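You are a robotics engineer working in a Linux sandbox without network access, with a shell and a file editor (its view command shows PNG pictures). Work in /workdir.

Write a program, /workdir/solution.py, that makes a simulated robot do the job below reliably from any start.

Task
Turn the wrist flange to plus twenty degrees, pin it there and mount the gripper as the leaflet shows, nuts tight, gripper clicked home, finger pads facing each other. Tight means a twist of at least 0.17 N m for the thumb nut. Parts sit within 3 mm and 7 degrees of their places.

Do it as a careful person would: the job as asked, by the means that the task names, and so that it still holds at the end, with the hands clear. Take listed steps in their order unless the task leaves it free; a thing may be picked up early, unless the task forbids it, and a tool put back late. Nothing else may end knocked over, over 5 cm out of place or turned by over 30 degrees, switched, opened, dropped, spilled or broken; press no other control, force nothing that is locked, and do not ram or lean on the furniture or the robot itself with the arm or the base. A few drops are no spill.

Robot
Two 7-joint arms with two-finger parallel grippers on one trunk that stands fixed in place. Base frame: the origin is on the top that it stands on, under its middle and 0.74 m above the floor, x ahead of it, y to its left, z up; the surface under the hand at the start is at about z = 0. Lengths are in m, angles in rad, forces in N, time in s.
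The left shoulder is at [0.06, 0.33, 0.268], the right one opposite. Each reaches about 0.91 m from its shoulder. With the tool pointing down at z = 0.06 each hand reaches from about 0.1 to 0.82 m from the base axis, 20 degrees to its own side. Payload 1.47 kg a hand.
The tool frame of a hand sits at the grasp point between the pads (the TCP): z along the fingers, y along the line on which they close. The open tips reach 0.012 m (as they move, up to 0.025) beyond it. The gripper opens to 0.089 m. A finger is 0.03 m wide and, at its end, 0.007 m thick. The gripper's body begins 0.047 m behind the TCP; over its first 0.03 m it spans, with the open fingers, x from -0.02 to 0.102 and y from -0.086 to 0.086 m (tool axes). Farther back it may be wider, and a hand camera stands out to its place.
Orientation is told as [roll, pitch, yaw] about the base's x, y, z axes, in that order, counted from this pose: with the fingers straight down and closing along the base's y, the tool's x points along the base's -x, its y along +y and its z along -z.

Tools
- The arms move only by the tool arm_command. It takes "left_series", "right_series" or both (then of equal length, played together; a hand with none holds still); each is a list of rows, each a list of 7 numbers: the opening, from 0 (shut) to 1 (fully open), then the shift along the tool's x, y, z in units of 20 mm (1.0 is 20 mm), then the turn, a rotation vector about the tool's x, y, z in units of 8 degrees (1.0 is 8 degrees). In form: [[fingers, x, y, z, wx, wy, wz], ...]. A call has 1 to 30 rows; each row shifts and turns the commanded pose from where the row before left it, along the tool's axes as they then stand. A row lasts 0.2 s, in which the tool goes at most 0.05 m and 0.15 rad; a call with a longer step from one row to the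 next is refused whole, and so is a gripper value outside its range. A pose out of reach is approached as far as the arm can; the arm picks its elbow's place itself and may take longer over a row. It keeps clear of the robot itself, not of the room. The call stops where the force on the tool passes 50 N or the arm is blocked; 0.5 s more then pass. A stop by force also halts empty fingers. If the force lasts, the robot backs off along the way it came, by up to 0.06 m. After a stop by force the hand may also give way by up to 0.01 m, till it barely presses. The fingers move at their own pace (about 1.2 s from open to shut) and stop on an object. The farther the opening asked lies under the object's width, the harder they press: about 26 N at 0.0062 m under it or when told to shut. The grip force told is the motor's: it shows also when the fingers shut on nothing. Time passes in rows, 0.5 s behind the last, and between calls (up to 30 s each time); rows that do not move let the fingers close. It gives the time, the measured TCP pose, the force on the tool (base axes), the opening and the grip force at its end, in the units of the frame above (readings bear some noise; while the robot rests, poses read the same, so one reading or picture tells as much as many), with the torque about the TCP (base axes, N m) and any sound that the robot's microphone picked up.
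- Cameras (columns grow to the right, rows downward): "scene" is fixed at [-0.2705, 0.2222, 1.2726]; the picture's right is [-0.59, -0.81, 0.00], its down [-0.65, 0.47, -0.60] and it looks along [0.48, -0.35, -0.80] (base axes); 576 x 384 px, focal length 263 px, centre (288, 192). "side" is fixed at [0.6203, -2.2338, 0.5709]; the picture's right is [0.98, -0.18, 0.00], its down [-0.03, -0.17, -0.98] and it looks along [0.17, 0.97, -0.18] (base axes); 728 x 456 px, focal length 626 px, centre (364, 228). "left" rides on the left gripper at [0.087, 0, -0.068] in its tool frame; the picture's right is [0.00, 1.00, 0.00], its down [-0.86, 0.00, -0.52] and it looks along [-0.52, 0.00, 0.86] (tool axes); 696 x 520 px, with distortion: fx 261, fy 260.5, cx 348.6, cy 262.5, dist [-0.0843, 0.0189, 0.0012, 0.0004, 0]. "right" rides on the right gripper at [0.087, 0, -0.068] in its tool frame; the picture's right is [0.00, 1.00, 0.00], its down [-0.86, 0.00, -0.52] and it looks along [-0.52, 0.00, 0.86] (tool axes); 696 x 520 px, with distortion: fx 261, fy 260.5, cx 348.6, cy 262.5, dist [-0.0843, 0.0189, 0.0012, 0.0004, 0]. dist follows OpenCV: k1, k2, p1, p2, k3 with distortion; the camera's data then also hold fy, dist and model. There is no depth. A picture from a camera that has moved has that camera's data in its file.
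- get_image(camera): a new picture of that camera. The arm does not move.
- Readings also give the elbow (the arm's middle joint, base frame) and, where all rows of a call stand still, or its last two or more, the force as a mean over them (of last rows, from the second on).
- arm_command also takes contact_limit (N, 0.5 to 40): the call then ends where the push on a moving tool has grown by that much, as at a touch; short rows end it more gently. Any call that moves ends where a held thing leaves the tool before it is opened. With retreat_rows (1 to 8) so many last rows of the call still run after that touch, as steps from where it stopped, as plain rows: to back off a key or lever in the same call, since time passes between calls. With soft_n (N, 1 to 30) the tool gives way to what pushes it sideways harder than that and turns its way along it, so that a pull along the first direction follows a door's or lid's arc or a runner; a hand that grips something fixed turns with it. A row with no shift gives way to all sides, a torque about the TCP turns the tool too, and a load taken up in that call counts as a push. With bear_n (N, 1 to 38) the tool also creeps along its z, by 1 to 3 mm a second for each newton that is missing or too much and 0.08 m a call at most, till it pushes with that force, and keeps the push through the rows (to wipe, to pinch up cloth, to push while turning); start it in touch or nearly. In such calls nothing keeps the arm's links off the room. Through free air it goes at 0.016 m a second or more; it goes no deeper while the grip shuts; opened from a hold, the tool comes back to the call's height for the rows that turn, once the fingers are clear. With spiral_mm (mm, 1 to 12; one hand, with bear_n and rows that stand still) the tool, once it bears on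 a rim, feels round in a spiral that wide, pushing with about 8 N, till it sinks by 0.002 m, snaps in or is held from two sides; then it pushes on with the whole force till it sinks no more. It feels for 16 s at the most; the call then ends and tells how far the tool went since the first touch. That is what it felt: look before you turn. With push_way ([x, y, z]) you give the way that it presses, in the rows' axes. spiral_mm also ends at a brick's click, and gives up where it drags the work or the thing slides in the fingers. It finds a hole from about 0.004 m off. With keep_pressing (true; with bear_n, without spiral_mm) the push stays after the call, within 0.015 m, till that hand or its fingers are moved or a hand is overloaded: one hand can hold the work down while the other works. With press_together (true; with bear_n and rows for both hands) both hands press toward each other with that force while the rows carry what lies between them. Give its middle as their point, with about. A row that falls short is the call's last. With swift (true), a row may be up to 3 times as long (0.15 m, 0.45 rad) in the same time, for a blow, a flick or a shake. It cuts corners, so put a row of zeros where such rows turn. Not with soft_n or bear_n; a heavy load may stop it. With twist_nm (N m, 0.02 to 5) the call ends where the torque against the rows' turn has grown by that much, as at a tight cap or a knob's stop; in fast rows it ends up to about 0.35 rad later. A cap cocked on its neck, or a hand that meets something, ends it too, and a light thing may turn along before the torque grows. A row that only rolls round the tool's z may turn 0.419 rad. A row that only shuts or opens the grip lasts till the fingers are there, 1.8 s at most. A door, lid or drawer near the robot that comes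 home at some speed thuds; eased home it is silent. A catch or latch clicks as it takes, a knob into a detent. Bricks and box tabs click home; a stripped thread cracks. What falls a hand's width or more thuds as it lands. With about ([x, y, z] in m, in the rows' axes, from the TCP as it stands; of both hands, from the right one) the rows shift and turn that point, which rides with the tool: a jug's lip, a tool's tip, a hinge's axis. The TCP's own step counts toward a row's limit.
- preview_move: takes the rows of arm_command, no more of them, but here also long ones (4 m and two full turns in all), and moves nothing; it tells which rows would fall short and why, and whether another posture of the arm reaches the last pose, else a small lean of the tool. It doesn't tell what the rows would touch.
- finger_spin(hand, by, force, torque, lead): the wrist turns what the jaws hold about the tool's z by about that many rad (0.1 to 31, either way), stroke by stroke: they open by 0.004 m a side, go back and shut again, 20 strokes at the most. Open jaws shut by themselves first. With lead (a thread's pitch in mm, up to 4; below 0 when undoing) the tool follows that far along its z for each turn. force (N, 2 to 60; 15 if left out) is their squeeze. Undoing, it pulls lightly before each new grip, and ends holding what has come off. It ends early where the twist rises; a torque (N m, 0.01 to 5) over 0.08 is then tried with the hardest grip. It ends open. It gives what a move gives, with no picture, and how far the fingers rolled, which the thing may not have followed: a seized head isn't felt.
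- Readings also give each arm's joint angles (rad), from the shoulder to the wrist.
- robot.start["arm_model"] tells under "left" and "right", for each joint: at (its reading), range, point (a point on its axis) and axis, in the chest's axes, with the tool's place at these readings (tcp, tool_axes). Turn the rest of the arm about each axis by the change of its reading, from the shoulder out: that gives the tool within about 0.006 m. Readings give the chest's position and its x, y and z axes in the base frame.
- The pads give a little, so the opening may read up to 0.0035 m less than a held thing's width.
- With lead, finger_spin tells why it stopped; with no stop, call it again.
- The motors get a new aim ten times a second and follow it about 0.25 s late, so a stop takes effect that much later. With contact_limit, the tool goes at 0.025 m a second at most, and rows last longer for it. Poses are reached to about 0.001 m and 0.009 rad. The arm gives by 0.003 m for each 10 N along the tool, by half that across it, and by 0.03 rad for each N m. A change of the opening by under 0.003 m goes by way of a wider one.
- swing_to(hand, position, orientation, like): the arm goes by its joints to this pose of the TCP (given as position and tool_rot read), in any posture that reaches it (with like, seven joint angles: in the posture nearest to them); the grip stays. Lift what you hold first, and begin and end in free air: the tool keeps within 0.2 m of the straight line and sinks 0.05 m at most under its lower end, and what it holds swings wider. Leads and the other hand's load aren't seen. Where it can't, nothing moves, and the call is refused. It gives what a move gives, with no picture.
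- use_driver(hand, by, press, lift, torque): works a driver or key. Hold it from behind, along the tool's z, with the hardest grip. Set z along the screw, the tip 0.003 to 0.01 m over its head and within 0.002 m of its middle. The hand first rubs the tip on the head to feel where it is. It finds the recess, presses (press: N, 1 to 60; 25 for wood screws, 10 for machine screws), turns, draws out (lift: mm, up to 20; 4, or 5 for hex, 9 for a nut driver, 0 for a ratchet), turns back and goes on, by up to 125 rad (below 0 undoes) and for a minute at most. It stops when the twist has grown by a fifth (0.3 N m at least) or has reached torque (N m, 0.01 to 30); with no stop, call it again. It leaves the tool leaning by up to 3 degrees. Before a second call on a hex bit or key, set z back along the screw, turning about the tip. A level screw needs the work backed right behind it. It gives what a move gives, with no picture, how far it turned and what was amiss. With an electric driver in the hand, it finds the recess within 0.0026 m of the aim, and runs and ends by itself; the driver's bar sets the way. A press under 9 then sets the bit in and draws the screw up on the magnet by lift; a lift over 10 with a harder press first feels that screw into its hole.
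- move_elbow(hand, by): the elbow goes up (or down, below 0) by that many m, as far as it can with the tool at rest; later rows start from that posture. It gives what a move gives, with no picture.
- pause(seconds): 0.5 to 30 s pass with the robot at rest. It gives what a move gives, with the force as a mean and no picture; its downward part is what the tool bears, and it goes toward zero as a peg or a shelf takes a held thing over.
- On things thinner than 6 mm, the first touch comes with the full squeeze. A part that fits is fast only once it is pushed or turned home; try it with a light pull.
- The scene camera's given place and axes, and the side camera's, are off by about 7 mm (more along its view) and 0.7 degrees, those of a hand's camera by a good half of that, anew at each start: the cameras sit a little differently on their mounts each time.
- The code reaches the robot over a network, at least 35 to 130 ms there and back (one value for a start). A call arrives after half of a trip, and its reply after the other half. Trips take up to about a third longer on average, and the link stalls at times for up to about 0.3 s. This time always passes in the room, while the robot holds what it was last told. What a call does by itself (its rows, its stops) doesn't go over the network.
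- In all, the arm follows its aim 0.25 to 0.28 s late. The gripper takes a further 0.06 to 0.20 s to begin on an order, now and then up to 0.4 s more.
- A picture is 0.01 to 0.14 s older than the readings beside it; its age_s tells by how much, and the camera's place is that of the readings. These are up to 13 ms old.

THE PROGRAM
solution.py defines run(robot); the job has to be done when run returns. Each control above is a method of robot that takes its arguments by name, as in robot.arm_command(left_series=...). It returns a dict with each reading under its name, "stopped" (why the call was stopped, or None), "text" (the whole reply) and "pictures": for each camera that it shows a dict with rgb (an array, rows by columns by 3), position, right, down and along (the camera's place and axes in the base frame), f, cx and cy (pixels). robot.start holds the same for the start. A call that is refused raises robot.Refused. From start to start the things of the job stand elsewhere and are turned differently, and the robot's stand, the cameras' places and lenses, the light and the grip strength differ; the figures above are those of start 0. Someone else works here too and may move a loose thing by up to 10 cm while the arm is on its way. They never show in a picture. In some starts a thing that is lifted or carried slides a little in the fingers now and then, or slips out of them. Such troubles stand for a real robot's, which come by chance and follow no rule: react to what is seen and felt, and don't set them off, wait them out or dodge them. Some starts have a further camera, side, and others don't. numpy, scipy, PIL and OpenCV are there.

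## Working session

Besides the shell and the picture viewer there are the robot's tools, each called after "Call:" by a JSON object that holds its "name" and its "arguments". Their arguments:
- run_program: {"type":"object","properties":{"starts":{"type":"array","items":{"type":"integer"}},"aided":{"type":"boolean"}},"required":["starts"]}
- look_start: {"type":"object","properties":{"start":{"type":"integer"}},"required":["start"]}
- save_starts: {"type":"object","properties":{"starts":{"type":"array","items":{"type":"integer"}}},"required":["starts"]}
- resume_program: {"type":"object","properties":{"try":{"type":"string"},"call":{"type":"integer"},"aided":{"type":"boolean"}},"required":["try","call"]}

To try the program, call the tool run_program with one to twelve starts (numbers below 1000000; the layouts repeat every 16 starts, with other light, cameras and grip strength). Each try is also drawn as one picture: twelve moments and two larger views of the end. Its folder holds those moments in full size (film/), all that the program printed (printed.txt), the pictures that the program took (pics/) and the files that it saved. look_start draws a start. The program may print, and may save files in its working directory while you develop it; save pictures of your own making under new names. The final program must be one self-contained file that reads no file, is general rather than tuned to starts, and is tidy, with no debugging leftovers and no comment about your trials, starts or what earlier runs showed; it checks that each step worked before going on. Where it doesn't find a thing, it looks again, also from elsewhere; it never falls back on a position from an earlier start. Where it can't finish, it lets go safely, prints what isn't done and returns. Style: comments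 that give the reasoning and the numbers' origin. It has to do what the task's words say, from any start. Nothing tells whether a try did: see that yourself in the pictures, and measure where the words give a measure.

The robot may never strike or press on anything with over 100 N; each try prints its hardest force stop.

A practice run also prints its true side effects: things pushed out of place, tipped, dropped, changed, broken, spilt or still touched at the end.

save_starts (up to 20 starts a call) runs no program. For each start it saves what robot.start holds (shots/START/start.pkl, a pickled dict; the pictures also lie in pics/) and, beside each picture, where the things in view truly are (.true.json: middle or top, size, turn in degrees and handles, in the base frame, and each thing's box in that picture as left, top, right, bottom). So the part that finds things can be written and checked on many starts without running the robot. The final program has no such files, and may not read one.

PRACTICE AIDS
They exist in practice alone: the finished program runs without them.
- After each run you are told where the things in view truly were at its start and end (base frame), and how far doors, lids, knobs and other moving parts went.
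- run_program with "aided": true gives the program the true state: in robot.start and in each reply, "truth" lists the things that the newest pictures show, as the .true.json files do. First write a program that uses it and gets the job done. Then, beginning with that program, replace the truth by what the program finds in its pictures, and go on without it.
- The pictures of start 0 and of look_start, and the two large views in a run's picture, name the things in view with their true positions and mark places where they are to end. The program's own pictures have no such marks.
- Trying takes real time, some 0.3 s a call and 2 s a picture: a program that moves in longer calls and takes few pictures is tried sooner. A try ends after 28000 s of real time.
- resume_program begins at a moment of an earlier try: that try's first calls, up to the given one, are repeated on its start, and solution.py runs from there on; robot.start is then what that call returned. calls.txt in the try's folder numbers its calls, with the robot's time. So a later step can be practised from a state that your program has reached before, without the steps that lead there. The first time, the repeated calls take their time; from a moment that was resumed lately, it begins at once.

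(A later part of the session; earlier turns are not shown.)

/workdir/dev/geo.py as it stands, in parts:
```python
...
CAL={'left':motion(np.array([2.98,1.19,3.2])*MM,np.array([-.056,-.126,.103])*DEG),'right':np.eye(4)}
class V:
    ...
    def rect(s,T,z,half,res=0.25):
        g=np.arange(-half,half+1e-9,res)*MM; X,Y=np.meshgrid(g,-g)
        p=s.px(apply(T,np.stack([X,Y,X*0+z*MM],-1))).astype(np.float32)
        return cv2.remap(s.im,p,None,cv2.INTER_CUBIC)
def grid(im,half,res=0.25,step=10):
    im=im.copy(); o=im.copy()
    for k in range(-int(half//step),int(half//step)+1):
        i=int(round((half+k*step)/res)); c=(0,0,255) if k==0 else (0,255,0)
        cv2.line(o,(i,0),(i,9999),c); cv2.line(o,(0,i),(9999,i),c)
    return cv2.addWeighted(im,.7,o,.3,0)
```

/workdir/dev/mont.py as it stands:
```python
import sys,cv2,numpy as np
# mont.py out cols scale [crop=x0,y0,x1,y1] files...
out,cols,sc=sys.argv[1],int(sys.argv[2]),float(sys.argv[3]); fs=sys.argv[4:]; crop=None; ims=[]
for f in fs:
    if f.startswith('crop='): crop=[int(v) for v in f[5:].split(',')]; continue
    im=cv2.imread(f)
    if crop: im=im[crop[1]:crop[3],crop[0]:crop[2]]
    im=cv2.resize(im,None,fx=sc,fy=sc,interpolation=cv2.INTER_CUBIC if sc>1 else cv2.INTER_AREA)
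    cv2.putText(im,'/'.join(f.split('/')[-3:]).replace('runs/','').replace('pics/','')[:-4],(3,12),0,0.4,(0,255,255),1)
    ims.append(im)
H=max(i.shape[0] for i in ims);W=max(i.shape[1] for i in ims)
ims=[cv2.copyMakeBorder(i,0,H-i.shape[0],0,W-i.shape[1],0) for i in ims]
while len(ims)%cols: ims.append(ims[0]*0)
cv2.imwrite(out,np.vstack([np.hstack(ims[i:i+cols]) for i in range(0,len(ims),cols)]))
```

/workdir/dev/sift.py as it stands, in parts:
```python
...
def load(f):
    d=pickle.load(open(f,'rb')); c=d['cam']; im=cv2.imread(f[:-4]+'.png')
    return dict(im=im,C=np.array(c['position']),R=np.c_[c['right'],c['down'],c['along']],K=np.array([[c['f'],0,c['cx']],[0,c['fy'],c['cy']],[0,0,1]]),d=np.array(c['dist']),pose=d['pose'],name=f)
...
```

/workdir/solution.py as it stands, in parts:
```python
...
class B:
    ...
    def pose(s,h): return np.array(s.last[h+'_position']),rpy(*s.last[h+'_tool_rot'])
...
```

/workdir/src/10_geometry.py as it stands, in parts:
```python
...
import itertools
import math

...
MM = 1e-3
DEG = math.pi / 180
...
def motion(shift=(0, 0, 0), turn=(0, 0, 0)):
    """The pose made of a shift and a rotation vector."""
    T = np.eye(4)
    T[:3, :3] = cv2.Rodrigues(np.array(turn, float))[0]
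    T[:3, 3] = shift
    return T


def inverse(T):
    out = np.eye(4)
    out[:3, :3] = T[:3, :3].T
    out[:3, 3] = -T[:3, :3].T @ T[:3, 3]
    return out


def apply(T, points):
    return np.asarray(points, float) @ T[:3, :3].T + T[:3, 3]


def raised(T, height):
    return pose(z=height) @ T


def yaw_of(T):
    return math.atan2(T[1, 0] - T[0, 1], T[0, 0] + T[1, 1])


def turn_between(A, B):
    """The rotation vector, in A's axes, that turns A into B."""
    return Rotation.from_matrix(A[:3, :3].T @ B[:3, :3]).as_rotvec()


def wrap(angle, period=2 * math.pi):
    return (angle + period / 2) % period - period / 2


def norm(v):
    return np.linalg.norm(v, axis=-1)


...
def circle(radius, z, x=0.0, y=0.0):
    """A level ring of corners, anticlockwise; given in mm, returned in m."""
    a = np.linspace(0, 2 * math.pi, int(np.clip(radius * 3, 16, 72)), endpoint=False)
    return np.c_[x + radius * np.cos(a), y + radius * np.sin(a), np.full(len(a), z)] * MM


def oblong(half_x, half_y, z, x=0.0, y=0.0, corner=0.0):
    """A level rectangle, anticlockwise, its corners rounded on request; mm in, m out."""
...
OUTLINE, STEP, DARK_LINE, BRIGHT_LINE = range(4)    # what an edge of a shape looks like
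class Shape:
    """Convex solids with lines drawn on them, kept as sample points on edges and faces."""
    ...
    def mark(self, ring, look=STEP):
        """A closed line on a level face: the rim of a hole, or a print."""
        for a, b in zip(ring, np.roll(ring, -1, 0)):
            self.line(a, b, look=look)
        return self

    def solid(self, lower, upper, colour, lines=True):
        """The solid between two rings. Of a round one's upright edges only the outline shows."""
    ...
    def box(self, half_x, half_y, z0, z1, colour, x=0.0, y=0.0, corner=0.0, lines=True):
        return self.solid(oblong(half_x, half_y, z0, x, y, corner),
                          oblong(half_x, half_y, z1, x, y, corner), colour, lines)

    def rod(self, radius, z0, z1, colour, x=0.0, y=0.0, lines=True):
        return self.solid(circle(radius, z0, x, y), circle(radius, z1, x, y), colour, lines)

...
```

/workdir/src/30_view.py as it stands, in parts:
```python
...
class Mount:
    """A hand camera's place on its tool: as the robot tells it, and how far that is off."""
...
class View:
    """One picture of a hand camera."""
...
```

```bash
cd /workdir; cut -c1-480 runs/007_start0/printed.txt | grep -v '^ [lr] t'
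```

```text
table l t 9.4 [0.3303 0.2802 0.0245] err [ 0.3  0.2 14.5] rot [ 0.   0.1 89.9] F [0.2, 0.3, 0.8] T [0.01, 0.0, 0.01] w 0.0002 21.3 stopped in row 10 (left hand): the force on the tool changed by as much as was asked; the commanded pose now lies on the row's line, as far along as the tool got 
grip l t 16.2 [0.2183 0.0104 0.1234] err [ 0.1 -0.4 -0.6] rot [0.2 0.  0. ] F [0.8, -1.1, -0.4] T [-0.02, 0.02, -0.15] w 0.018 25.4  
turn2 l t 17.7 [0.2181 0.0084 0.1233] err [-0.1378 -0.2362 -0.7   ] rot [ 0.1 -0.1  1.8] F [-0.1, -1.7, -1.2] T [-0.07, -0.03, -0.17] w 0.018 25.8  
turn4 l t 19.2 [0.2182 0.006  0.1232] err [-0.151  -0.4751 -0.8   ] rot [ 0.1 -0.1  3.8] F [0.2, -1.7, -0.3] T [0.0, -0.04, -0.19] w 0.018 25.8  
turn8 l t 21.0 [0.2188 0.0017 0.1233] err [-0.0034 -0.4713 -0.7   ] rot [ 0.1 -0.1  7.7] F [-0.4, -0.5, 1.1] T [0.06, 0.0, -0.13] w 0.018 26.0  
turn12 l t 22.8 [ 0.2195 -0.0028  0.1234] err [-0.0548 -0.7095 -0.6   ] rot [ 0.1 -0.2 12. ] F [0.6, -1.2, 0.1] T [-0.12, -0.02, -0.06] w 0.018 26.1  
turn16 l t 24.5 [ 0.2203 -0.007   0.1234] err [-0.3018 -0.7105 -0.6   ] rot [ 0.1 -0.3 15.8] F [1.7, -0.5, 0.6] T [0.08, 0.02, -0.12] w 0.018 26.0  
turn18 l t 26.1 [ 0.2212 -0.0088  0.1232] err [-0.0345 -0.4409 -0.8   ] rot [ 0.1 -0.3 17.7] F [1.6, -1.7, -0.4] T [-0.07, -0.1, -0.05] w 0.018 25.3  
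turn20 l t 27.4 [ 0.2216 -0.011   0.1233] err [-0.3391 -0.5948 -0.7   ] rot [ 0.1 -0.3 19.8] F [-0.2, 0.5, 1.3] T [0.07, 0.14, -0.12] w 0.018 26.2  
grip l t 28.6 [ 0.2216 -0.011   0.1233] err [-0.3391 -0.5948 -0.7   ] rot [ 0.1 -0.3 20.3] F [-0.9, 0.4, -0.5] T [-0.01, -0.01, 0.03] w 0.0298 0.0  
[20.0]
grip l t 34.5 [0.3365 0.1392 0.0564] err [-0.5     0.5     0.4091] rot [-0.1  0.  60.1] F [0.3, 0.3, 0.0] T [-0.02, 0.0, -0.01] w 0.0165 25.6  
ins l t 42.6 [ 0.2283 -0.0089  0.1632] err [ 0.7228 -0.5469 29.2091] rot [ 0.2  0.  20. ] F [0.3, 0.3, -1.0] T [0.03, -0.02, -0.02] w 0.0162 26.0 stopped in row 7 (left hand): the force on the tool changed by as much as was asked; the commanded pose now lies on the row's line, as far along as the tool got 
[([0.227, -0.009, 0.13], -173.0, 0, [0.107, 0.154])]
ins2 l t 49.2 [ 0.2284 -0.009   0.1415] err [ 0.8228 -0.6469  7.5091] rot [ 0.2  0.  20. ] F [0.6, 0.8, 1.3] T [0.01, -0.04, -0.03] w 0.0162 26.3 stopped in row 30 (left hand): the force on the tool changed by as much as was asked; the commanded pose now lies on the row's line, as far along as the tool got 
[([0.227, -0.009, 0.109], -173.0, 0, [0.085, 0.132])]
grip l t 50.2 [ 0.2269 -0.0093  0.1413] err [-1.5 -0.3 -0.2] rot [ 0.2  0.  20. ] F [0.6, -0.6, -0.4] T [0.01, 0.02, 0.03] w 0.0285 0.0  
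[([0.227, -0.009, 0.109], -173.0, 0, [0.085, 0.132])]
grip l t 56.4 [0.2686 0.1652 0.0615] err [-1.7     0.1     0.7277] rot [-0.2 -0.2 60. ] F [0.9, -0.3, -0.5] T [0.05, -0.02, -0.01] w 0.008 26.1  
ins l t 64.5 [0.293  0.0149 0.1387] err [-0.3557 -0.6883  9.9277] rot [ -0.1   0.1 109.9] F [0.7, -0.1, 0.3] T [-0.03, -0.03, 0.0] w 0.0078 26.2 stopped in row 12 (left hand): the force on the tool changed by as much as was asked; the commanded pose now lies on the row's line, as far along as the tool got 
[([0.293, 0.015, 0.11], -57.0, 0, [0.099, 0.121])]
ins2 l t 67.1 [0.2935 0.0146 0.136 ] err [ 0.1443 -0.9883  7.2277] rot [ -0.1   0.5 109.8] F [-2.0, -1.4, 12.8] T [-0.03, 0.06, 0.0] w 0.0078 25.9  
[([0.293, 0.015, 0.11], -57.0, 1, [0.099, 0.121])]
grip l t 68.7 [0.2931 0.0148 0.1359] err [-0.2557 -0.7883  7.1277] rot [ -0.1   0.4 109.8] F [-0.2, -0.4, -0.5] T [0.01, -0.01, -0.01] w 0.0195 0.2  
[([0.293, 0.015, 0.11], -57.0, 0, [0.099, 0.121])]
time: 80.6
left_position: [0.3278, 0.3501, 0.3004]
left_tool_rot: [0.0, -0.004, 1.572]
left_force: [1.0, -0.8, -0.3]
left_ft_torque: [-0.03, 0.01, 0.01]
left_gripper_width: 0.0195
left_gripper_force: 0.0
left_joint angles: [0.312, -0.77, -0.267, 2.447, -0.19, 1.449, -1.428]
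left_elbow: [-0.0945, 0.3958, 0.516]
right_position: [0.1023, 0.1728, 0.2029]
right_tool_rot: [0.002, 0.004, 3.041]
right_force: [0.8, 0.3, 0.3]
right_ft_torque: [0.01, 0.0, -0.01]
right_gripper_width: 0.0639
right_gripper_force: 0.1
right_joint angles: [-0.543, -0.36, 1.909, 1.934, 0.374, 1.115, 1.318]
right_elbow: [-0.0153, -0.2262, 0.5399]
right hand out of reach, approached as far as the arm can: row 5 (row 5: the arm would meet the other arm; short by 0.013 m and 0.0 rad)
right joints allow a turn about the tool's z of: [0.175, 0.0]
chest position: [-0.0001, 0.0001, 0.2681]
chest axes: [[1.0, 0.0, 0.0], [0.0, 1.0, 0.0], [0.0, 0.0, 1.0]]
Traceback (most recent call last):
  File "solution.py", line 90, in run
    pick([.0952,.1833],-185.8,.048,.003); place(F(0,0,110),-70-180,.048,.003,.03,'adapter plate',(0,-.0003,0))
    ~~~~^^^^^^^^^^^^^^^^^^^^^^^^^^^^^^^^
  File "solution.py", line 74, in pick
    b.go(h,[p[0],p[1],0.2],rpy(0,0,D(yaw)),g=min(1,(w+.016)/W))
    ~~~~^^^^^^^^^^^^^^^^^^^^^^^^^^^^^^^^^^^^^^^^^^^^^^^^^^^^^^^
  File "solution.py", line 44, in go
    if not k and (e>0.008 or ea>0.05): print(r['text']); raise RuntimeError('short')
                                                         ^^^^^^^^^^^^^^^^^^^^^^^^^^^
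RuntimeError: short
```

```bash
cd /workdir; cat > src/50_arm.py <<'E'

# --------------------------------------------------------------------------------------------
# One arm
# --------------------------------------------------------------------------------------------

FULL_OPENING = 0.089
DOWN = np.diag([-1.0, 1.0, -1.0, 1.0])      # the tool with the fingers straight down, yaw 0
WRIST = (0, 0, -0.25)                       # the wrist joint in the tool's axes, from the arm model
TRAVEL_HEIGHT = 0.30                        # a held part then passes over the finished work (0.22 m)


class Setback(Exception):
    """A step did not work out this time."""


def tool_pose(position, yaw, pitch=0.0):
    """The tool pointing down, then leaning about the line on which its fingers close."""
    return pose(*position, yaw) @ motion(turn=(0, pitch, 0)) @ DOWN


class Arm:
    def __init__(self, robot, side, state):
        self.robot, self.side, self.state = robot, side, state
        self.sign = 1 if side == "left" else -1
        self.shoulder = np.array([0.06, self.sign * 0.33])
        self.mount = Mount()
        self.aim = self.tool                # the commanded pose, which the rows build on
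        self.fingers = min(1.0, self.opening / FULL_OPENING)

    @property
    def tool(self):
        turn = Rotation.from_euler("xyz", self.state[f"{self.side}_tool_rot"]).as_rotvec()
        return motion(self.state[f"{self.side}_position"], turn) @ DOWN

    @property
    def opening(self):
        return self.state[f"{self.side}_gripper_width"]

    @property
    def force(self):
        return np.array(self.state[f"{self.side}_force"])

    def look(self):
        picture = self.robot.get_image(camera=self.side)["pictures"][self.side]
        return View(picture, self.mount, self.tool, self.opening)

    def posture(self, T):
        """The wrist's bearing and distance from the shoulder, and the hand's twist. The twist is
        about the last joint's angle: zero with the camera outermost, at its stop near a half turn."""
        out = apply(T, WRIST)[:2] - self.shoulder
        bearing = math.atan2(out[1], out[0])
        return np.array([bearing, norm(out), wrap(yaw_of(T @ DOWN) + math.pi - bearing)])

    def arc(self, start, end):
        """Waypoints that lead the wrist round the shoulder, and the twist not across its stop."""
        first, last = self.posture(start), self.posture(end)
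        leans = [turn_between(tool_pose((0, 0, 0), yaw_of(T @ DOWN)), T) for T in (start, end)]
        count = math.ceil(max(abs(last - first)[[0, 2]] / (0.5, 1.5)) + 1e-9)
        path = []
        for share in np.arange(1, count) / count:
            bearing, distance, twist = first + share * (last - first)
            T = tool_pose((0, 0, start[2, 3] + share * (end[2, 3] - start[2, 3])), twist + bearing - math.pi)
            T = T @ motion(turn=leans[0] + share * (leans[1] - leans[0]))
            T[:2, 3] = self.shoulder + apply(pose(yaw=bearing), (distance, 0, 0))[:2] - apply(T, WRIST)[:2]
            path.append(T)
        return path + [end]

    def route(self, start, end):
        """Straight up, across over everything, straight down."""
        above = [raised(T, max(0.0, TRAVEL_HEIGHT - T[2, 3])) for T in (start, end)]
        return [above[0], *self.arc(*above), end]

    def rows(self, path, stride, turn):
        rows, here = [], self.aim
        for goal in path:
            shift, rotation = goal[:3, 3] - here[:3, 3], turn_between(here, goal)
            count = max(1, math.ceil(norm(shift) / stride), math.ceil(norm(rotation) / turn))
            for i in range(count):
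                axes = (here @ motion(turn=rotation * i / count))[:3, :3]
                rows.append([self.fingers, *(axes.T @ shift / count / 0.02).tolist(),
                             *(rotation / count / (8 * DEG)).tolist()])
            here = goal
        return rows

    def reaches(self, path):
        try:
            reply = self.robot.preview_move(**{f"{self.side}_series": self.rows(path, 4.0, 4.0)})
        except self.robot.Refused:
            return False
        self.why = reply["text"]
        return "fall short" not in reply["text"]

    def send(self, rows, **options):
        self.state = self.robot.arm_command(**{f"{self.side}_series": rows}, **options)
        return self.state

    def follow(self, path, stride=0.04, turn=0.14, **options):
        """Run through the waypoints. False if the arm was stopped or fell short."""
        rows = self.rows(path, stride, turn)
        for first in range(0, len(rows), 30):
            reply = self.send(rows[first:first + 30], **options)
            if reply["stopped"] or "out of reach" in reply["text"]:
                self.aim = self.tool
                return False
        self.aim = path[-1]
        return True

    def move(self, path, **options):
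        if not self.follow(path, **options):
            raise Setback(f"the {self.side} arm was stopped on its way")

    def travel(self, target):
        self.move(self.route(self.aim, target))

    def set_opening(self, width):
        self.fingers = float(np.clip(width / FULL_OPENING, 0, 1))
        self.send([[self.fingers, 0, 0, 0, 0, 0, 0]])

    @property
    def rest(self):
        """Out to its own side, where the arm leaves the other one the whole table."""
        bearing = self.sign * 65 * DEG
        return tool_pose(apply(pose(*self.shoulder, TRAVEL_HEIGHT, bearing), (0.36, 0, 0)), bearing + math.pi)

    def park(self):
        if norm(self.aim[:3, 3] - self.rest[:3, 3]) > 0.01:
            self.travel(self.rest)

E
cat src/[1-8]*.py > solution.py; cat >> solution.py <<'E'
def run(robot):
    import re
    A=[Arm(robot,s,robot.start) for s in('left','right')]
    for a in A: a.park(); print(a.state[a.side+'_joint angles'])
    why={}
    for a in A:
        a.travel(tool_pose((.25,a.sign*.08,.3),a.sign*120*DEG)); print(a.side,a.state[a.side+'_joint angles'])
        for p in [(.095,.183),(.171,.3),(.162,.252),(.118,.209),(.018,.16),(.083,.063),(.099,.015)]:
            print(p)
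            line=''
            for pitch in(-40,-20,0,20,40):
                line+=f' {pitch}:'
                for yaw in range(0,360,30):
                    ok=a.reaches(a.route(a.aim,tool_pose((*p,.03),yaw*DEG,pitch*DEG)))
                    if ok: line+='.'
                    else:
                        k=re.search(r'\(row \d+: (.*?); short',a.why); k=k.group(1) if k else a.why
                        line+=why.setdefault(k,'abcdefghijklmnopqrstuvwxyzABCDEFGHIJKLMNOPQRSTUVWXYZ'[min(51,len(why))])
            print(line)
        a.park()
    for k,v in why.items(): print(v,k.replace('(1 is at the shoulder)',''))
E
```

```text
(no output)
```

Call:
{"name": "run_program", "arguments": {"starts": [0]}}

```text
start 0: the program ran to its end; ended at 77 s after 848 calls; force stops 0; side effects: none; picture: runs/008_start0/film.png
truly, at the start (base frame, m): index pin middle [0.337, 0.138, 0.024], turned -129.0 degrees; dowel middle [0.27, 0.165, 0.033], turned -109.0 degrees; adapter plate middle [0.095, 0.183, 0.011], turned -6.0 degrees; gripper finger middle [0.193, 0.107, 0.024], turned -105.0 degrees; gripper finger middle [0.318, -0.193, 0.024], turned -137.0 degrees; thumb nut middle [0.371, 0.025, 0.01], turned -166.0 degrees; thumb nut middle [0.209, -0.111, 0.01], turned 178.0 degrees; air gripper middle [0.378, -0.239, 0.03], turned 79.0 degrees; leaflet middle [0.507, 0.078, 0.133], turned -93.0 degrees; wrist flange middle [0.277, 0.01, 0.102], turned to -0.0 degrees (shut -45.0, open 45.0); pin block middle [0.276, 0.183, 0.015], turned -109.0 degrees
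truly, at the end (base frame, m): index pin middle [0.337, 0.138, 0.024], turned -129.0 degrees; dowel middle [0.27, 0.165, 0.033], turned -109.0 degrees; adapter plate middle [0.095, 0.183, 0.011], turned -6.0 degrees; gripper finger middle [0.193, 0.107, 0.024], turned -105.0 degrees; gripper finger middle [0.318, -0.193, 0.024], turned -137.0 degrees; thumb nut middle [0.371, 0.025, 0.01], turned -166.0 degrees; thumb nut middle [0.209, -0.111, 0.01], turned 178.0 degrees; air gripper middle [0.378, -0.239, 0.03], turned 79.0 degrees
truly, parts that move: wrist flange turns from -45 (shut) to 45 (open) degrees: -0 at the start, -0 to -0 on the way, -0 at the end
[-0.555, -0.466, -0.475, 2.224, -0.209, 1.342, 0.202]
[-0.396, -0.506, -0.592, 2.217, -0.283, 1.365, 0.269]
left [0.473, -0.606, 0.339, 2.34, 0.195, 1.384, -0.33]
(0.095, 0.183)
 -40:a......aaaaa -20:a......abaac 0:abbbbbabdaab 20:.abaaba..... 40:.aaaaaa.....
(0.171, 0.3)
 -40:aaaaa..aaaaa -20:aaaaa..aaaaa 0:aaaaaaaaaaaa 20:aaaaaaaaaaaa 40:.aaaaaaaaaa.
(0.162, 0.252)
 -40:aaa....aaaaa -20:aaa....aaaaa 0:aaabaabaaeaa 20:.aaaaaaaa.aa 40:.aaaaaaaa...
(0.118, 0.209)
 -40:aa.....aaaaa -20:aa.....aaaaa 0:aabbbbaabaaa 20:.aaaaaaa.aa. 40:.aaaaaaa....
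(0.018, 0.16)
 -40:..aa...baaf. -20:...a..abaafa 0:..aaaaaaaa.. 20:aaabfa...... 40:.baaf...aa..
(0.083, 0.063)
 -40:aaaaaa..baca -20:.aaaaa...aaa 0:.a..aa....aa 20:....aa.aaaaa 40:..bbcaaaaaaa
(0.099, 0.015)
 -40:aaaaa...aaaa -20:aaaaa...aaa. 0:aa.aa....aa. 20:..aaa.aaaaa. 40:..aaaaaaaaa.
right [0.646, -0.579, 0.215, 2.346, 0.115, 1.368, -0.243]
(0.095, 0.183)
 -40:ggg.gggggggg -20:gggggggggggg 0:gggggggggggg 20:gggggggggggg 40:gggggggggggg
(0.171, 0.3)
 -40:gggggghhhhhg -20:gggggggggggg 0:gggggggggggg 20:ghhhhggggggg 40:hhhhhggggggg
(0.162, 0.252)
 -40:gggggggggggg -20:gggggggggggg 0:gggggggggggg 20:gggggggggggg 40:ghhhgggggggg
(0.118, 0.209)
 -40:gggggggggggg -20:gggggggggggg 0:gggggggggggg 20:gggggggggggg 40:ggghgggggggg
(0.018, 0.16)
 -40:gaaa.ggggggg -20:gggggggggggg 0:gggggggggggg 20:gggggggggggg 40:ggggggggaggg
(0.083, 0.063)
 -40:aaaaaa..ggga -20:.aaaaa...gaa 0:.a..aa....aa 20:...gaa.aa.aa 40:..gggaaaaaaa
(0.099, 0.015)
 -40:aaaaa...agga -20:aaaaa...aaa. 0:aa.aa....aa. 20:..aaa.aaaaa. 40:..aggaaaaaa.
a the arm would meet the robot's body
b joint 2, 4 at its end 
c joint 4 at its end 
d joint 4, 7 at its end 
e joint 2, 4, 7 at its end 
f joint 1, 4 at its end 
g the arm would meet the other arm
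h the arm is stretched
```

```bash
cd /workdir; head -c 1000 runs/008_start0/printed.txt
```

```text
[-0.555, -0.466, -0.475, 2.224, -0.209, 1.342, 0.202]
[-0.396, -0.506, -0.592, 2.217, -0.283, 1.365, 0.269]
left [0.473, -0.606, 0.339, 2.34, 0.195, 1.384, -0.33]
(0.095, 0.183)
 -40:a......aaaaa -20:a......abaac 0:abbbbbabdaab 20:.abaaba..... 40:.aaaaaa.....
(0.171, 0.3)
 -40:aaaaa..aaaaa -20:aaaaa..aaaaa 0:aaaaaaaaaaaa 20:aaaaaaaaaaaa 40:.aaaaaaaaaa.
(0.162, 0.252)
 -40:aaa....aaaaa -20:aaa....aaaaa 0:aaabaabaaeaa 20:.aaaaaaaa.aa 40:.aaaaaaaa...
(0.118, 0.209)
 -40:aa.....aaaaa -20:aa.....aaaaa 0:aabbbbaabaaa 20:.aaaaaaa.aa. 40:.aaaaaaa....
(0.018, 0.16)
 -40:..aa...baaf. -20:...a..abaafa 0:..aaaaaaaa.. 20:aaabfa...... 40:.baaf...aa..
(0.083, 0.063)
 -40:aaaaaa..baca -20:.aaaaa...aaa 0:.a..aa....aa 20:....aa.aaaaa 40:..bbcaaaaaaa
(0.099, 0.015)
 -40:aaaaa...aaaa -20:aaaaa...aaa. 0:aa.aa....aa. 20:..aaa.aaaaa. 40:..aaaaaaaaa.
right [0.646, -0.579, 0.215, 2.346, 0.115, 1.368, -0.243]
(0.095, 0.183)
 -40:ggg.gggggggg -20:gggggggggggg 0:gggggggggggg 20:gggggggggggg 40:gggggggggggg
(0.171
```

```bash
cd /workdir; cat > /tmp/a.py <<'E'
exec(open('/workdir/dev/geo.py').read())
T=pose(.2802,.0108)
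CAL['right']=pickle.load(open('dev/right0.pk','rb'))
vs=[V('runs/003_start0/flange_-120b'),V('runs/004_start0/dowel_-60a'),V('runs/005_start0/fingerb_-270b','right'),V('runs/005_start0/plate_-40a')]
cv2.imwrite('v/a.png',np.vstack([np.hstack([grid(v.rect(T,8,100,.5),100,.5)[:400,:400] for v in vs]),np.hstack([cv2.resize(v.im[120:,150:550][::-1,::-1],(400,400)) for v in vs])]))
# leaflet plane by triangulation
a,b=V('runs/002_start0/leaf1'),V('runs/002_start0/leaf6'); s=cv2.SIFT_create()
ka,da=s.detectAndCompute(a.im,None);kb,db=s.detectAndCompute(b.im,None)
M=[m for m,n in cv2.BFMatcher().knnMatch(da,db,k=2) if m.distance<.7*n.distance]
un=lambda v,p:cv2.undistortPoints(np.array(p)[:,None],v.K,np.array(v.c['dist']))[:,0].T
X=cv2.triangulatePoints(inverse(a.T)[:3],inverse(b.T)[:3],un(a,[ka[m.queryIdx].pt for m in M]),un(b,[kb[m.trainIdx].pt for m in M]));X=(X[:3]/X[3]).T
L=apply(inverse(pose(.507,.078,0,-93*DEG)),X);L=L[(abs(L[:,1])<.1)&(L[:,2]>0)&(L[:,2]<.27)]
for i in range(5):
    c=np.polyfit(L[:,2],L[:,1],1);r=abs(np.polyval(c,L[:,2])-L[:,1]);L=L[r<3*np.median(r)]
print(c,len(L),np.polyval(c,[0,.265]))
E
python3 /tmp/a.py 2>&1 | tail -30; python3 dev/mont.py v/b.png 3 2.2 crop=0,60,280,330 shots/0/pics/000_side.png shots/12/pics/000_side.png  crop=220,60,500,384 shots/8/pics/000_scene.png
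```

```text
[ 0.564 -0.099] 170 [-0.099  0.051]
```

View /workdir/v/a.png

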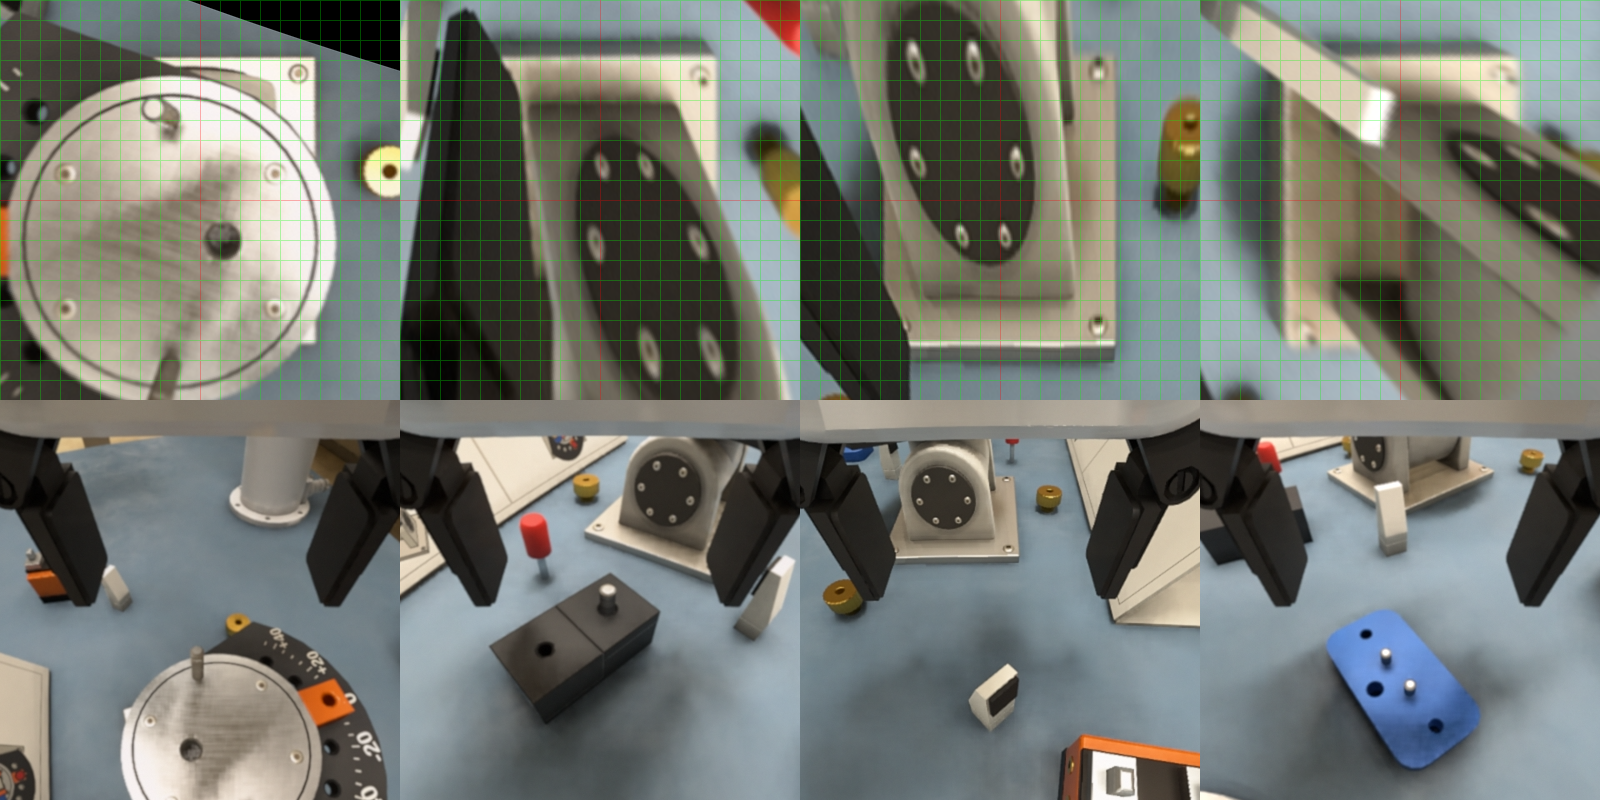

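View /workdir/v/b.png

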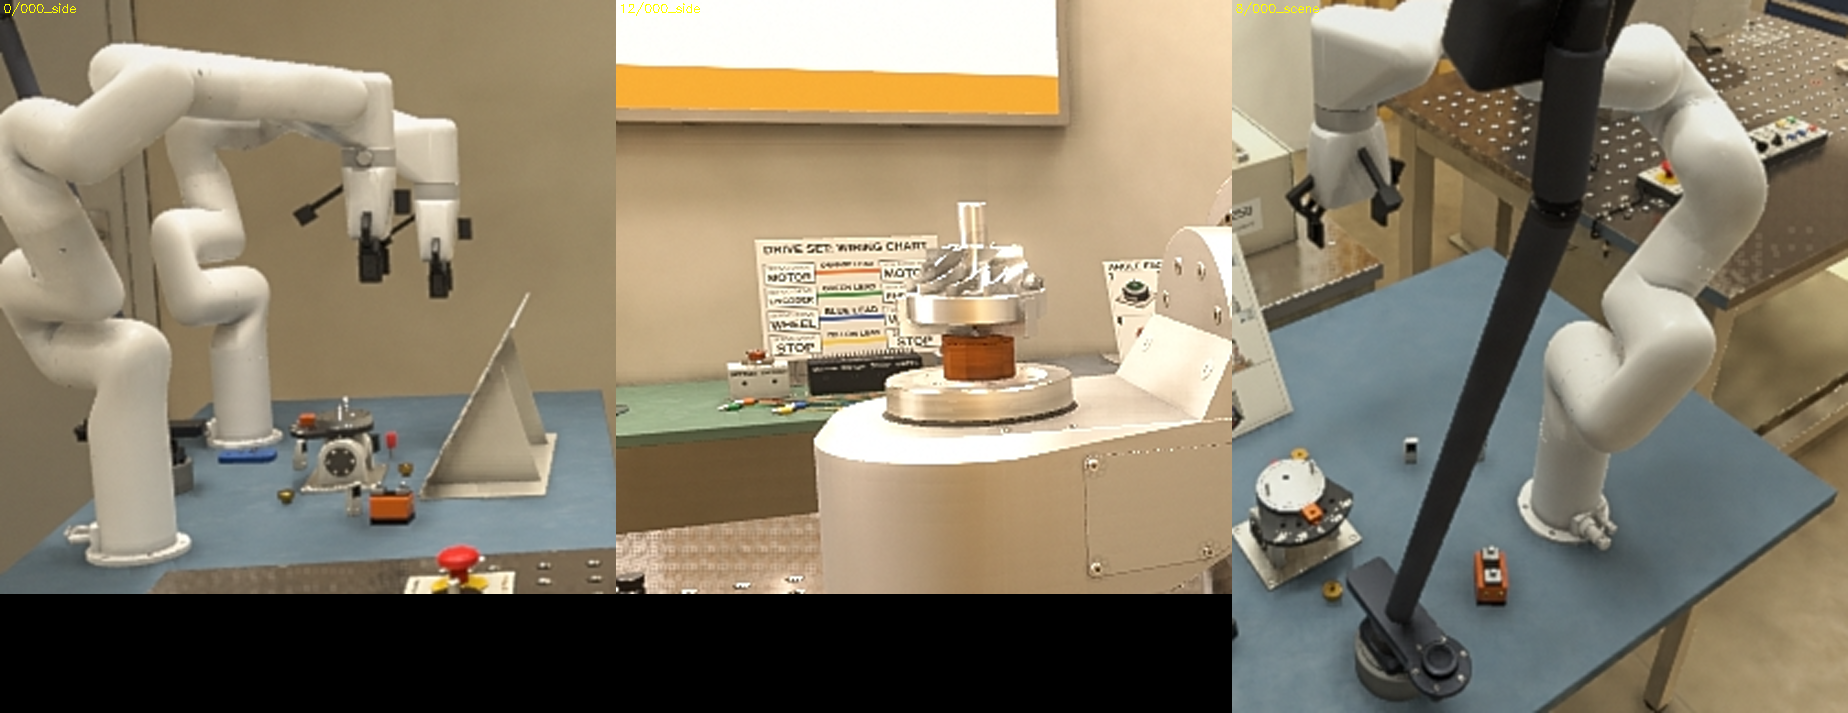

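```bash
cd /workdir; df -h . | tail -1; cat > src/20_models.py <<'E'

# --------------------------------------------------------------------------------------------
# The things of the job. All measures are in mm, taken from close pictures of the things; each
# shape stands on z = 0.
# --------------------------------------------------------------------------------------------

def dial_ring(z):
    """The dial's outline: a sector of radius 82 over +-54 degrees, closed round the hub."""
    outer, inner = np.linspace(126, 234, 13) * DEG, np.linspace(-76, 76, 13) * DEG
    x = np.r_[82 * np.cos(outer), 44 * np.cos(inner)]
    y = np.r_[82 * np.sin(outer), 44 * np.sin(inner)]
    return np.c_[x, y, np.full(len(x), z)] * MM


def stand_shape():
    """What stays put of the flange's stand. The dial's zero lies toward -x."""
    shape = Shape(2.5).box(58, 72, 0, 8, "steel").box(38, 52, 8, 85, "steel", lines=False)
    shape.solid(dial_ring(85), dial_ring(95), "black", lines=False)
    for a, b in zip(dial_ring(95)[:12], dial_ring(95)[1:13]):
        shape.line(a, b)
    for angle in range(-45, 50, 5):
        x, y = -math.cos(angle * DEG), -math.sin(angle * DEG)
        for radius in (66.5, 67.5):
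            ends = np.array([[r * x, r * y, 95] for r in (radius, radius + 1)]) * MM
            shape.line(*ends, look=BRIGHT_LINE)
        if angle % 20 == 0:
            shape.mark(circle(3.8, 95, 56 * x, 56 * y))
    return shape


def flange_shape():
    """The disc that turns, with its studs, the dowel's hole and the orange tab toward -x."""
    shape = Shape(2).rod(44, 95, 110, "steel", lines=False).mark(circle(44, 110))
    shape.mark(circle(39, 110), DARK_LINE).mark(circle(5, 110, 14))
    shape.box(11.25, 9, 96, 109.5, "orange", x=-53.25).mark(circle(3.4, 109.5, -56))
    return shape.rod(2.5, 110, 134, "steel", y=33).rod(2.5, 110, 134, "steel", y=-33)


def plate_shape():
    shape = Shape().box(45, 24, 0, 12, "blue", corner=11).mark(circle(4.35, 12, 0, 14))
    for side in (1, -1):
        shape.mark(circle(3.45, 12, side * 33)).rod(2.3, 12, 21, "shiny", x=side * 11)
    return shape


def gripper_shape():
    shape = Shape(2).box(19, 27, 0, 12, "black").box(19, 27, 12, 40, "orange").box(12, 27, 40, 43.5, "black")
    for side in (1, -1):
        shape.box(10, 8, 43.5, 50, "shiny", y=side * 17).box(4, 3, 50, 59.5, "shiny", y=side * 17)
    return shape


def finger_shape():
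    """A wedge with its black pad toward +y."""
    shape = Shape(1.2).box(9, 8, 0, 14, "steel").solid(oblong(9, 8, 14), oblong(9, 3, 48, y=5), "steel")
    return shape.box(8, 1.25, 26, 46, "black", y=9.25)


STAND, FLANGE = stand_shape(), flange_shape()
# The stand with the space under the dial filled in: a hand clear of this can also leave upward.
STAND_HULL = Shape(3).box(58, 72, 0, 8, "steel").box(38, 52, 8, 85, "steel")
STAND_HULL.solid(dial_ring(0), dial_ring(95), "black")
# The leaflet's easel; the middle of its lower front edge is the origin, its face leans toward +x.
EASEL = Shape(6).solid(oblong(97, 210, 0, x=97), oblong(2, 210, 265, x=151), "paper")
# The robot's own columns and its camera mast, in the base frame.
TRUNK = Shape(5).box(70, 40, 0, 95, "robot", x=-15)
TRUNK.solid(circle(22, 95), circle(22, 600, -100), "robot")
for _y in (330, -330):
    TRUNK.rod(65, 0, 12, "robot", 60, _y).rod(50, 12, 330, "robot", 60, _y)


@dataclass(frozen=True)
class Hold:
    """A way to hold an upright part between the pads."""
    yaw: float      # of the hand, in the part's axes; at zero the fingers close along y
    width: float
    floor: float    # the tips stay above this height of the part, clear of what it sits in
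    cost: float = 0.0


@dataclass(frozen=True, eq=False)
class Kind:
    name: str
    shape: Shape
    symmetry: int           # in how many turns about z it looks the same; 0 if it is round
    holds: tuple = ()
    entry: float = 0.0      # how far above its seat it first meets its mate

    def turns(self, round_steps):
        count = self.symmetry or round_steps
        return np.arange(count) * 2 * math.pi / count


PIN = Kind("index pin", Shape(1).rod(2.8, 0, 24, "shiny").rod(8, 24, 46.7, "red"), 0,
           (Hold(0, 16.4 * MM, 30 * MM),), 24.5 * MM)
DOWEL = Kind("dowel", Shape(0.8).rod(4, 0, 21.7, "shiny"), 0,
             (Hold(0, 8 * MM, 13 * MM),), 11 * MM)
PLATE = Kind("adapter plate", plate_shape(), 1,
             (Hold(0, 48 * MM, 2.5 * MM), Hold(90 * DEG, 27 * MM, 13.5 * MM, 3)), 24 * MM)
NUT = Kind("thumb nut", Shape(1).rod(8, 0, 7, "brass").rod(12.1, 7, 19, "brass").mark(circle(2.8, 19)), 0,
           (Hold(0, 24.5 * MM, 10.5 * MM),), 12 * MM)
GRIPPER = Kind("air gripper", gripper_shape(), 2,
               (Hold(0, 54 * MM, 17 * MM), Hold(90 * DEG, 38 * MM, 23 * MM, 0.3)), 19 * MM)
FINGER = Kind("gripper finger", finger_shape(), 1,
              (Hold(90 * DEG, 18 * MM, 12 * MM),), 10 * MM)
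BLOCK = Kind("pin block", Shape(2).box(40, 20, 0, 30, "black").mark(circle(4, 30, 20)).mark(circle(4, 30, -20)), 2)

# Where each part ends, in the turned flange's axes, as the leaflet draws it.
TARGET_ANGLE = 20 * DEG
SEATS = {
    PIN: [pose(-56 * MM, 0, 85 * MM)],
    DOWEL: [pose(14 * MM, 0, 99 * MM)],
    PLATE: [pose(0, 0, 110 * MM, -90 * DEG)],                                   # its third hole on the dowel
    NUT: [pose(0, side * 33 * MM, 122 * MM) for side in (1, -1)],
    GRIPPER: [pose(0, 0, 122 * MM, 90 * DEG)],                                  # across, between the nuts
    FINGER: [pose(side * 17 * MM, 0, 172 * MM, side * 90 * DEG) for side in (1, -1)],   # pads inward
}


def finger_tip(opening):
    """How far the tips reach beyond the TCP. Each finger swings on a 55 mm link, which gives
    the stated 12 mm when open and 25 mm when nearly shut."""
    return math.sqrt(0.055 ** 2 - (opening / 2 - 0.009) ** 2) - 0.030


def hand_outline(opening):
    """What a hand hides from its own camera (tool axes): body, pads, their ribs, knuckles."""
    tip, half = finger_tip(opening) / MM, opening / 2 / MM
    shape = Shape(20).box(37, 60, -140, -78, "robot", lines=False)
    for side in (1, -1):
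        shape.box(15, 3.5, tip - 42, tip - 1.5, "robot", y=side * (half + 3.5), lines=False)
        shape.box(7.5, 4, tip - 60, tip - 12, "robot", y=side * (half + 10), lines=False)
        shape.box(16, 22, -90, tip - 40, "robot", y=side * (half + 23), lines=False)
    return shape


def hand_boxes(opening):
    """Boxes round the whole hand (tool axes), as rows of low and high x, |y| and z."""
    tip, half = finger_tip(opening) / MM, opening / 2 / MM
    return MM * np.array([
        [-15, 15, half, half + 7, tip - 42, tip],           # pads
        [-8, 8, half + 7, half + 14, tip - 45, tip - 12],   # their ribs
        [-17, 17, half + 4, half + 19, -76, tip - 39],      # inner links
        [-10, 10, half + 4, half + 28, -76, tip - 46],
        [-10, 10, 25, half + 41.5, -90, tip - 56],          # outer links
        [-21, 21, -52, 52, -80, -47],                       # palm
        [-38, 38, -53, 53, -200, -80],                      # body
        [-65, -37, -22, 22, -135, -92],                     # its plug
        [30, 100, -12, 12, -145, -90],                      # the camera's boom
        [70, 125, -25, 25, -120, -58],                      # camera
        [-62, 62, -62, 62, -310, -200]])                    # wrist


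def clearance(tool, opening, points):
    """The least distance from a hand at that pose to any of the points, up to 6 cm."""
    local = apply(inverse(tool), points)
    local[:, 1] = abs(local[:, 1])
    local = local[(abs(local[:, 0] - 0.03) < 0.16) & (local[:, 1] < 0.15) & (local[:, 2] < 0.09)]
    boxes = hand_boxes(opening)
    outside = np.maximum(boxes[:, ::2] - local[:, None], local[:, None] - boxes[:, 1::2])
    return float(norm(np.maximum(outside, 0)).min(initial=0.06))


@functools.cache
def cloud(shape):
    """Points all over a shape, about 3 mm apart at the closest."""
    points = np.r_[shape.edges[:, :3], shape.skin[:, :3]]
    return points[np.unique(np.round(points / (3 * MM)), axis=0, return_index=True)[1]]

E
sed -i 's/^import math$/import math\nfrom dataclasses import dataclass/' src/10_geometry.py
cat > /tmp/a.py <<'E'
exec(open('/workdir/dev/lib.py').read())
st=pickle.load(open('shots/0/start.pkl','rb')); a=Arm(None,'left',st)
L=open('runs/008_start0/printed.txt').read().split('\n')[3:17]
P=cloud(TRUNK);col=P[P[:,1]>.2];mast=P[abs(P[:,1])<.2];R=[]
for p,l in zip(L[::2],L[1::2]):
    p=eval(p)
    for w in l.split():
        pitch,s=w.split(':')
        for i,c in enumerate(s):
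            T=tool_pose((*p,.03),i*30*DEG,int(pitch)*DEG)
            R.append((c=='.',a.posture(T)[1]/MM,min(clearance(raised(T,h),.089,col) for h in(0,.1,.2))/MM,clearance(T,.089,mast)/MM,abs(a.posture(T)[2])))
R=np.array(R)
def tab(k,m,b):
    for lo,hi in zip(b,b[1:]):
        s=m&(R[:,k]>=lo)&(R[:,k]<hi);print(f'{lo}-{hi}: {int(R[s,0].sum())}/{s.sum()}',end='; ')
    print()
tab(1,(R[:,3]>30)&(R[:,2]>15),[0,140,160,170,180,190,200,220,250,500])
tab(2,(R[:,3]>30)&(R[:,1]>175),[0,1,5,10,15,20,30,40,50,61])
tab(3,(R[:,2]>30)&(R[:,1]>190),[0,1,5,10,15,20,25,30,40,50,61])
tab(4,(R[:,2]>30)&(R[:,1]>190)&(R[:,3]>30),[0,1,2,2.5,2.8,3,3.2])
E
python3 /tmp/a.py
```

```text
/dev/vda        252G  1.6G   80G   2% /
0-140: 0/1; 140-160: 0/5; 160-170: 0/0; 170-180: 4/11; 180-190: 2/2; 190-200: 9/9; 200-220: 14/14; 220-250: 9/11; 250-500: 21/23; 
0-1: 0/12; 1-5: 6/10; 5-10: 0/6; 10-15: 1/9; 15-20: 6/10; 20-30: 15/15; 30-40: 20/24; 40-50: 8/9; 50-61: 10/10; 
0-1: 18/92; 1-5: 10/10; 5-10: 8/8; 10-15: 10/10; 15-20: 2/2; 20-25: 4/4; 25-30: 5/5; 30-40: 11/11; 40-50: 2/2; 50-61: 21/21; 
0-1: 23/23; 1-2: 3/3; 2-2.5: 5/5; 2.5-2.8: 2/2; 2.8-3: 0/0; 3-3.2: 1/1; 
```

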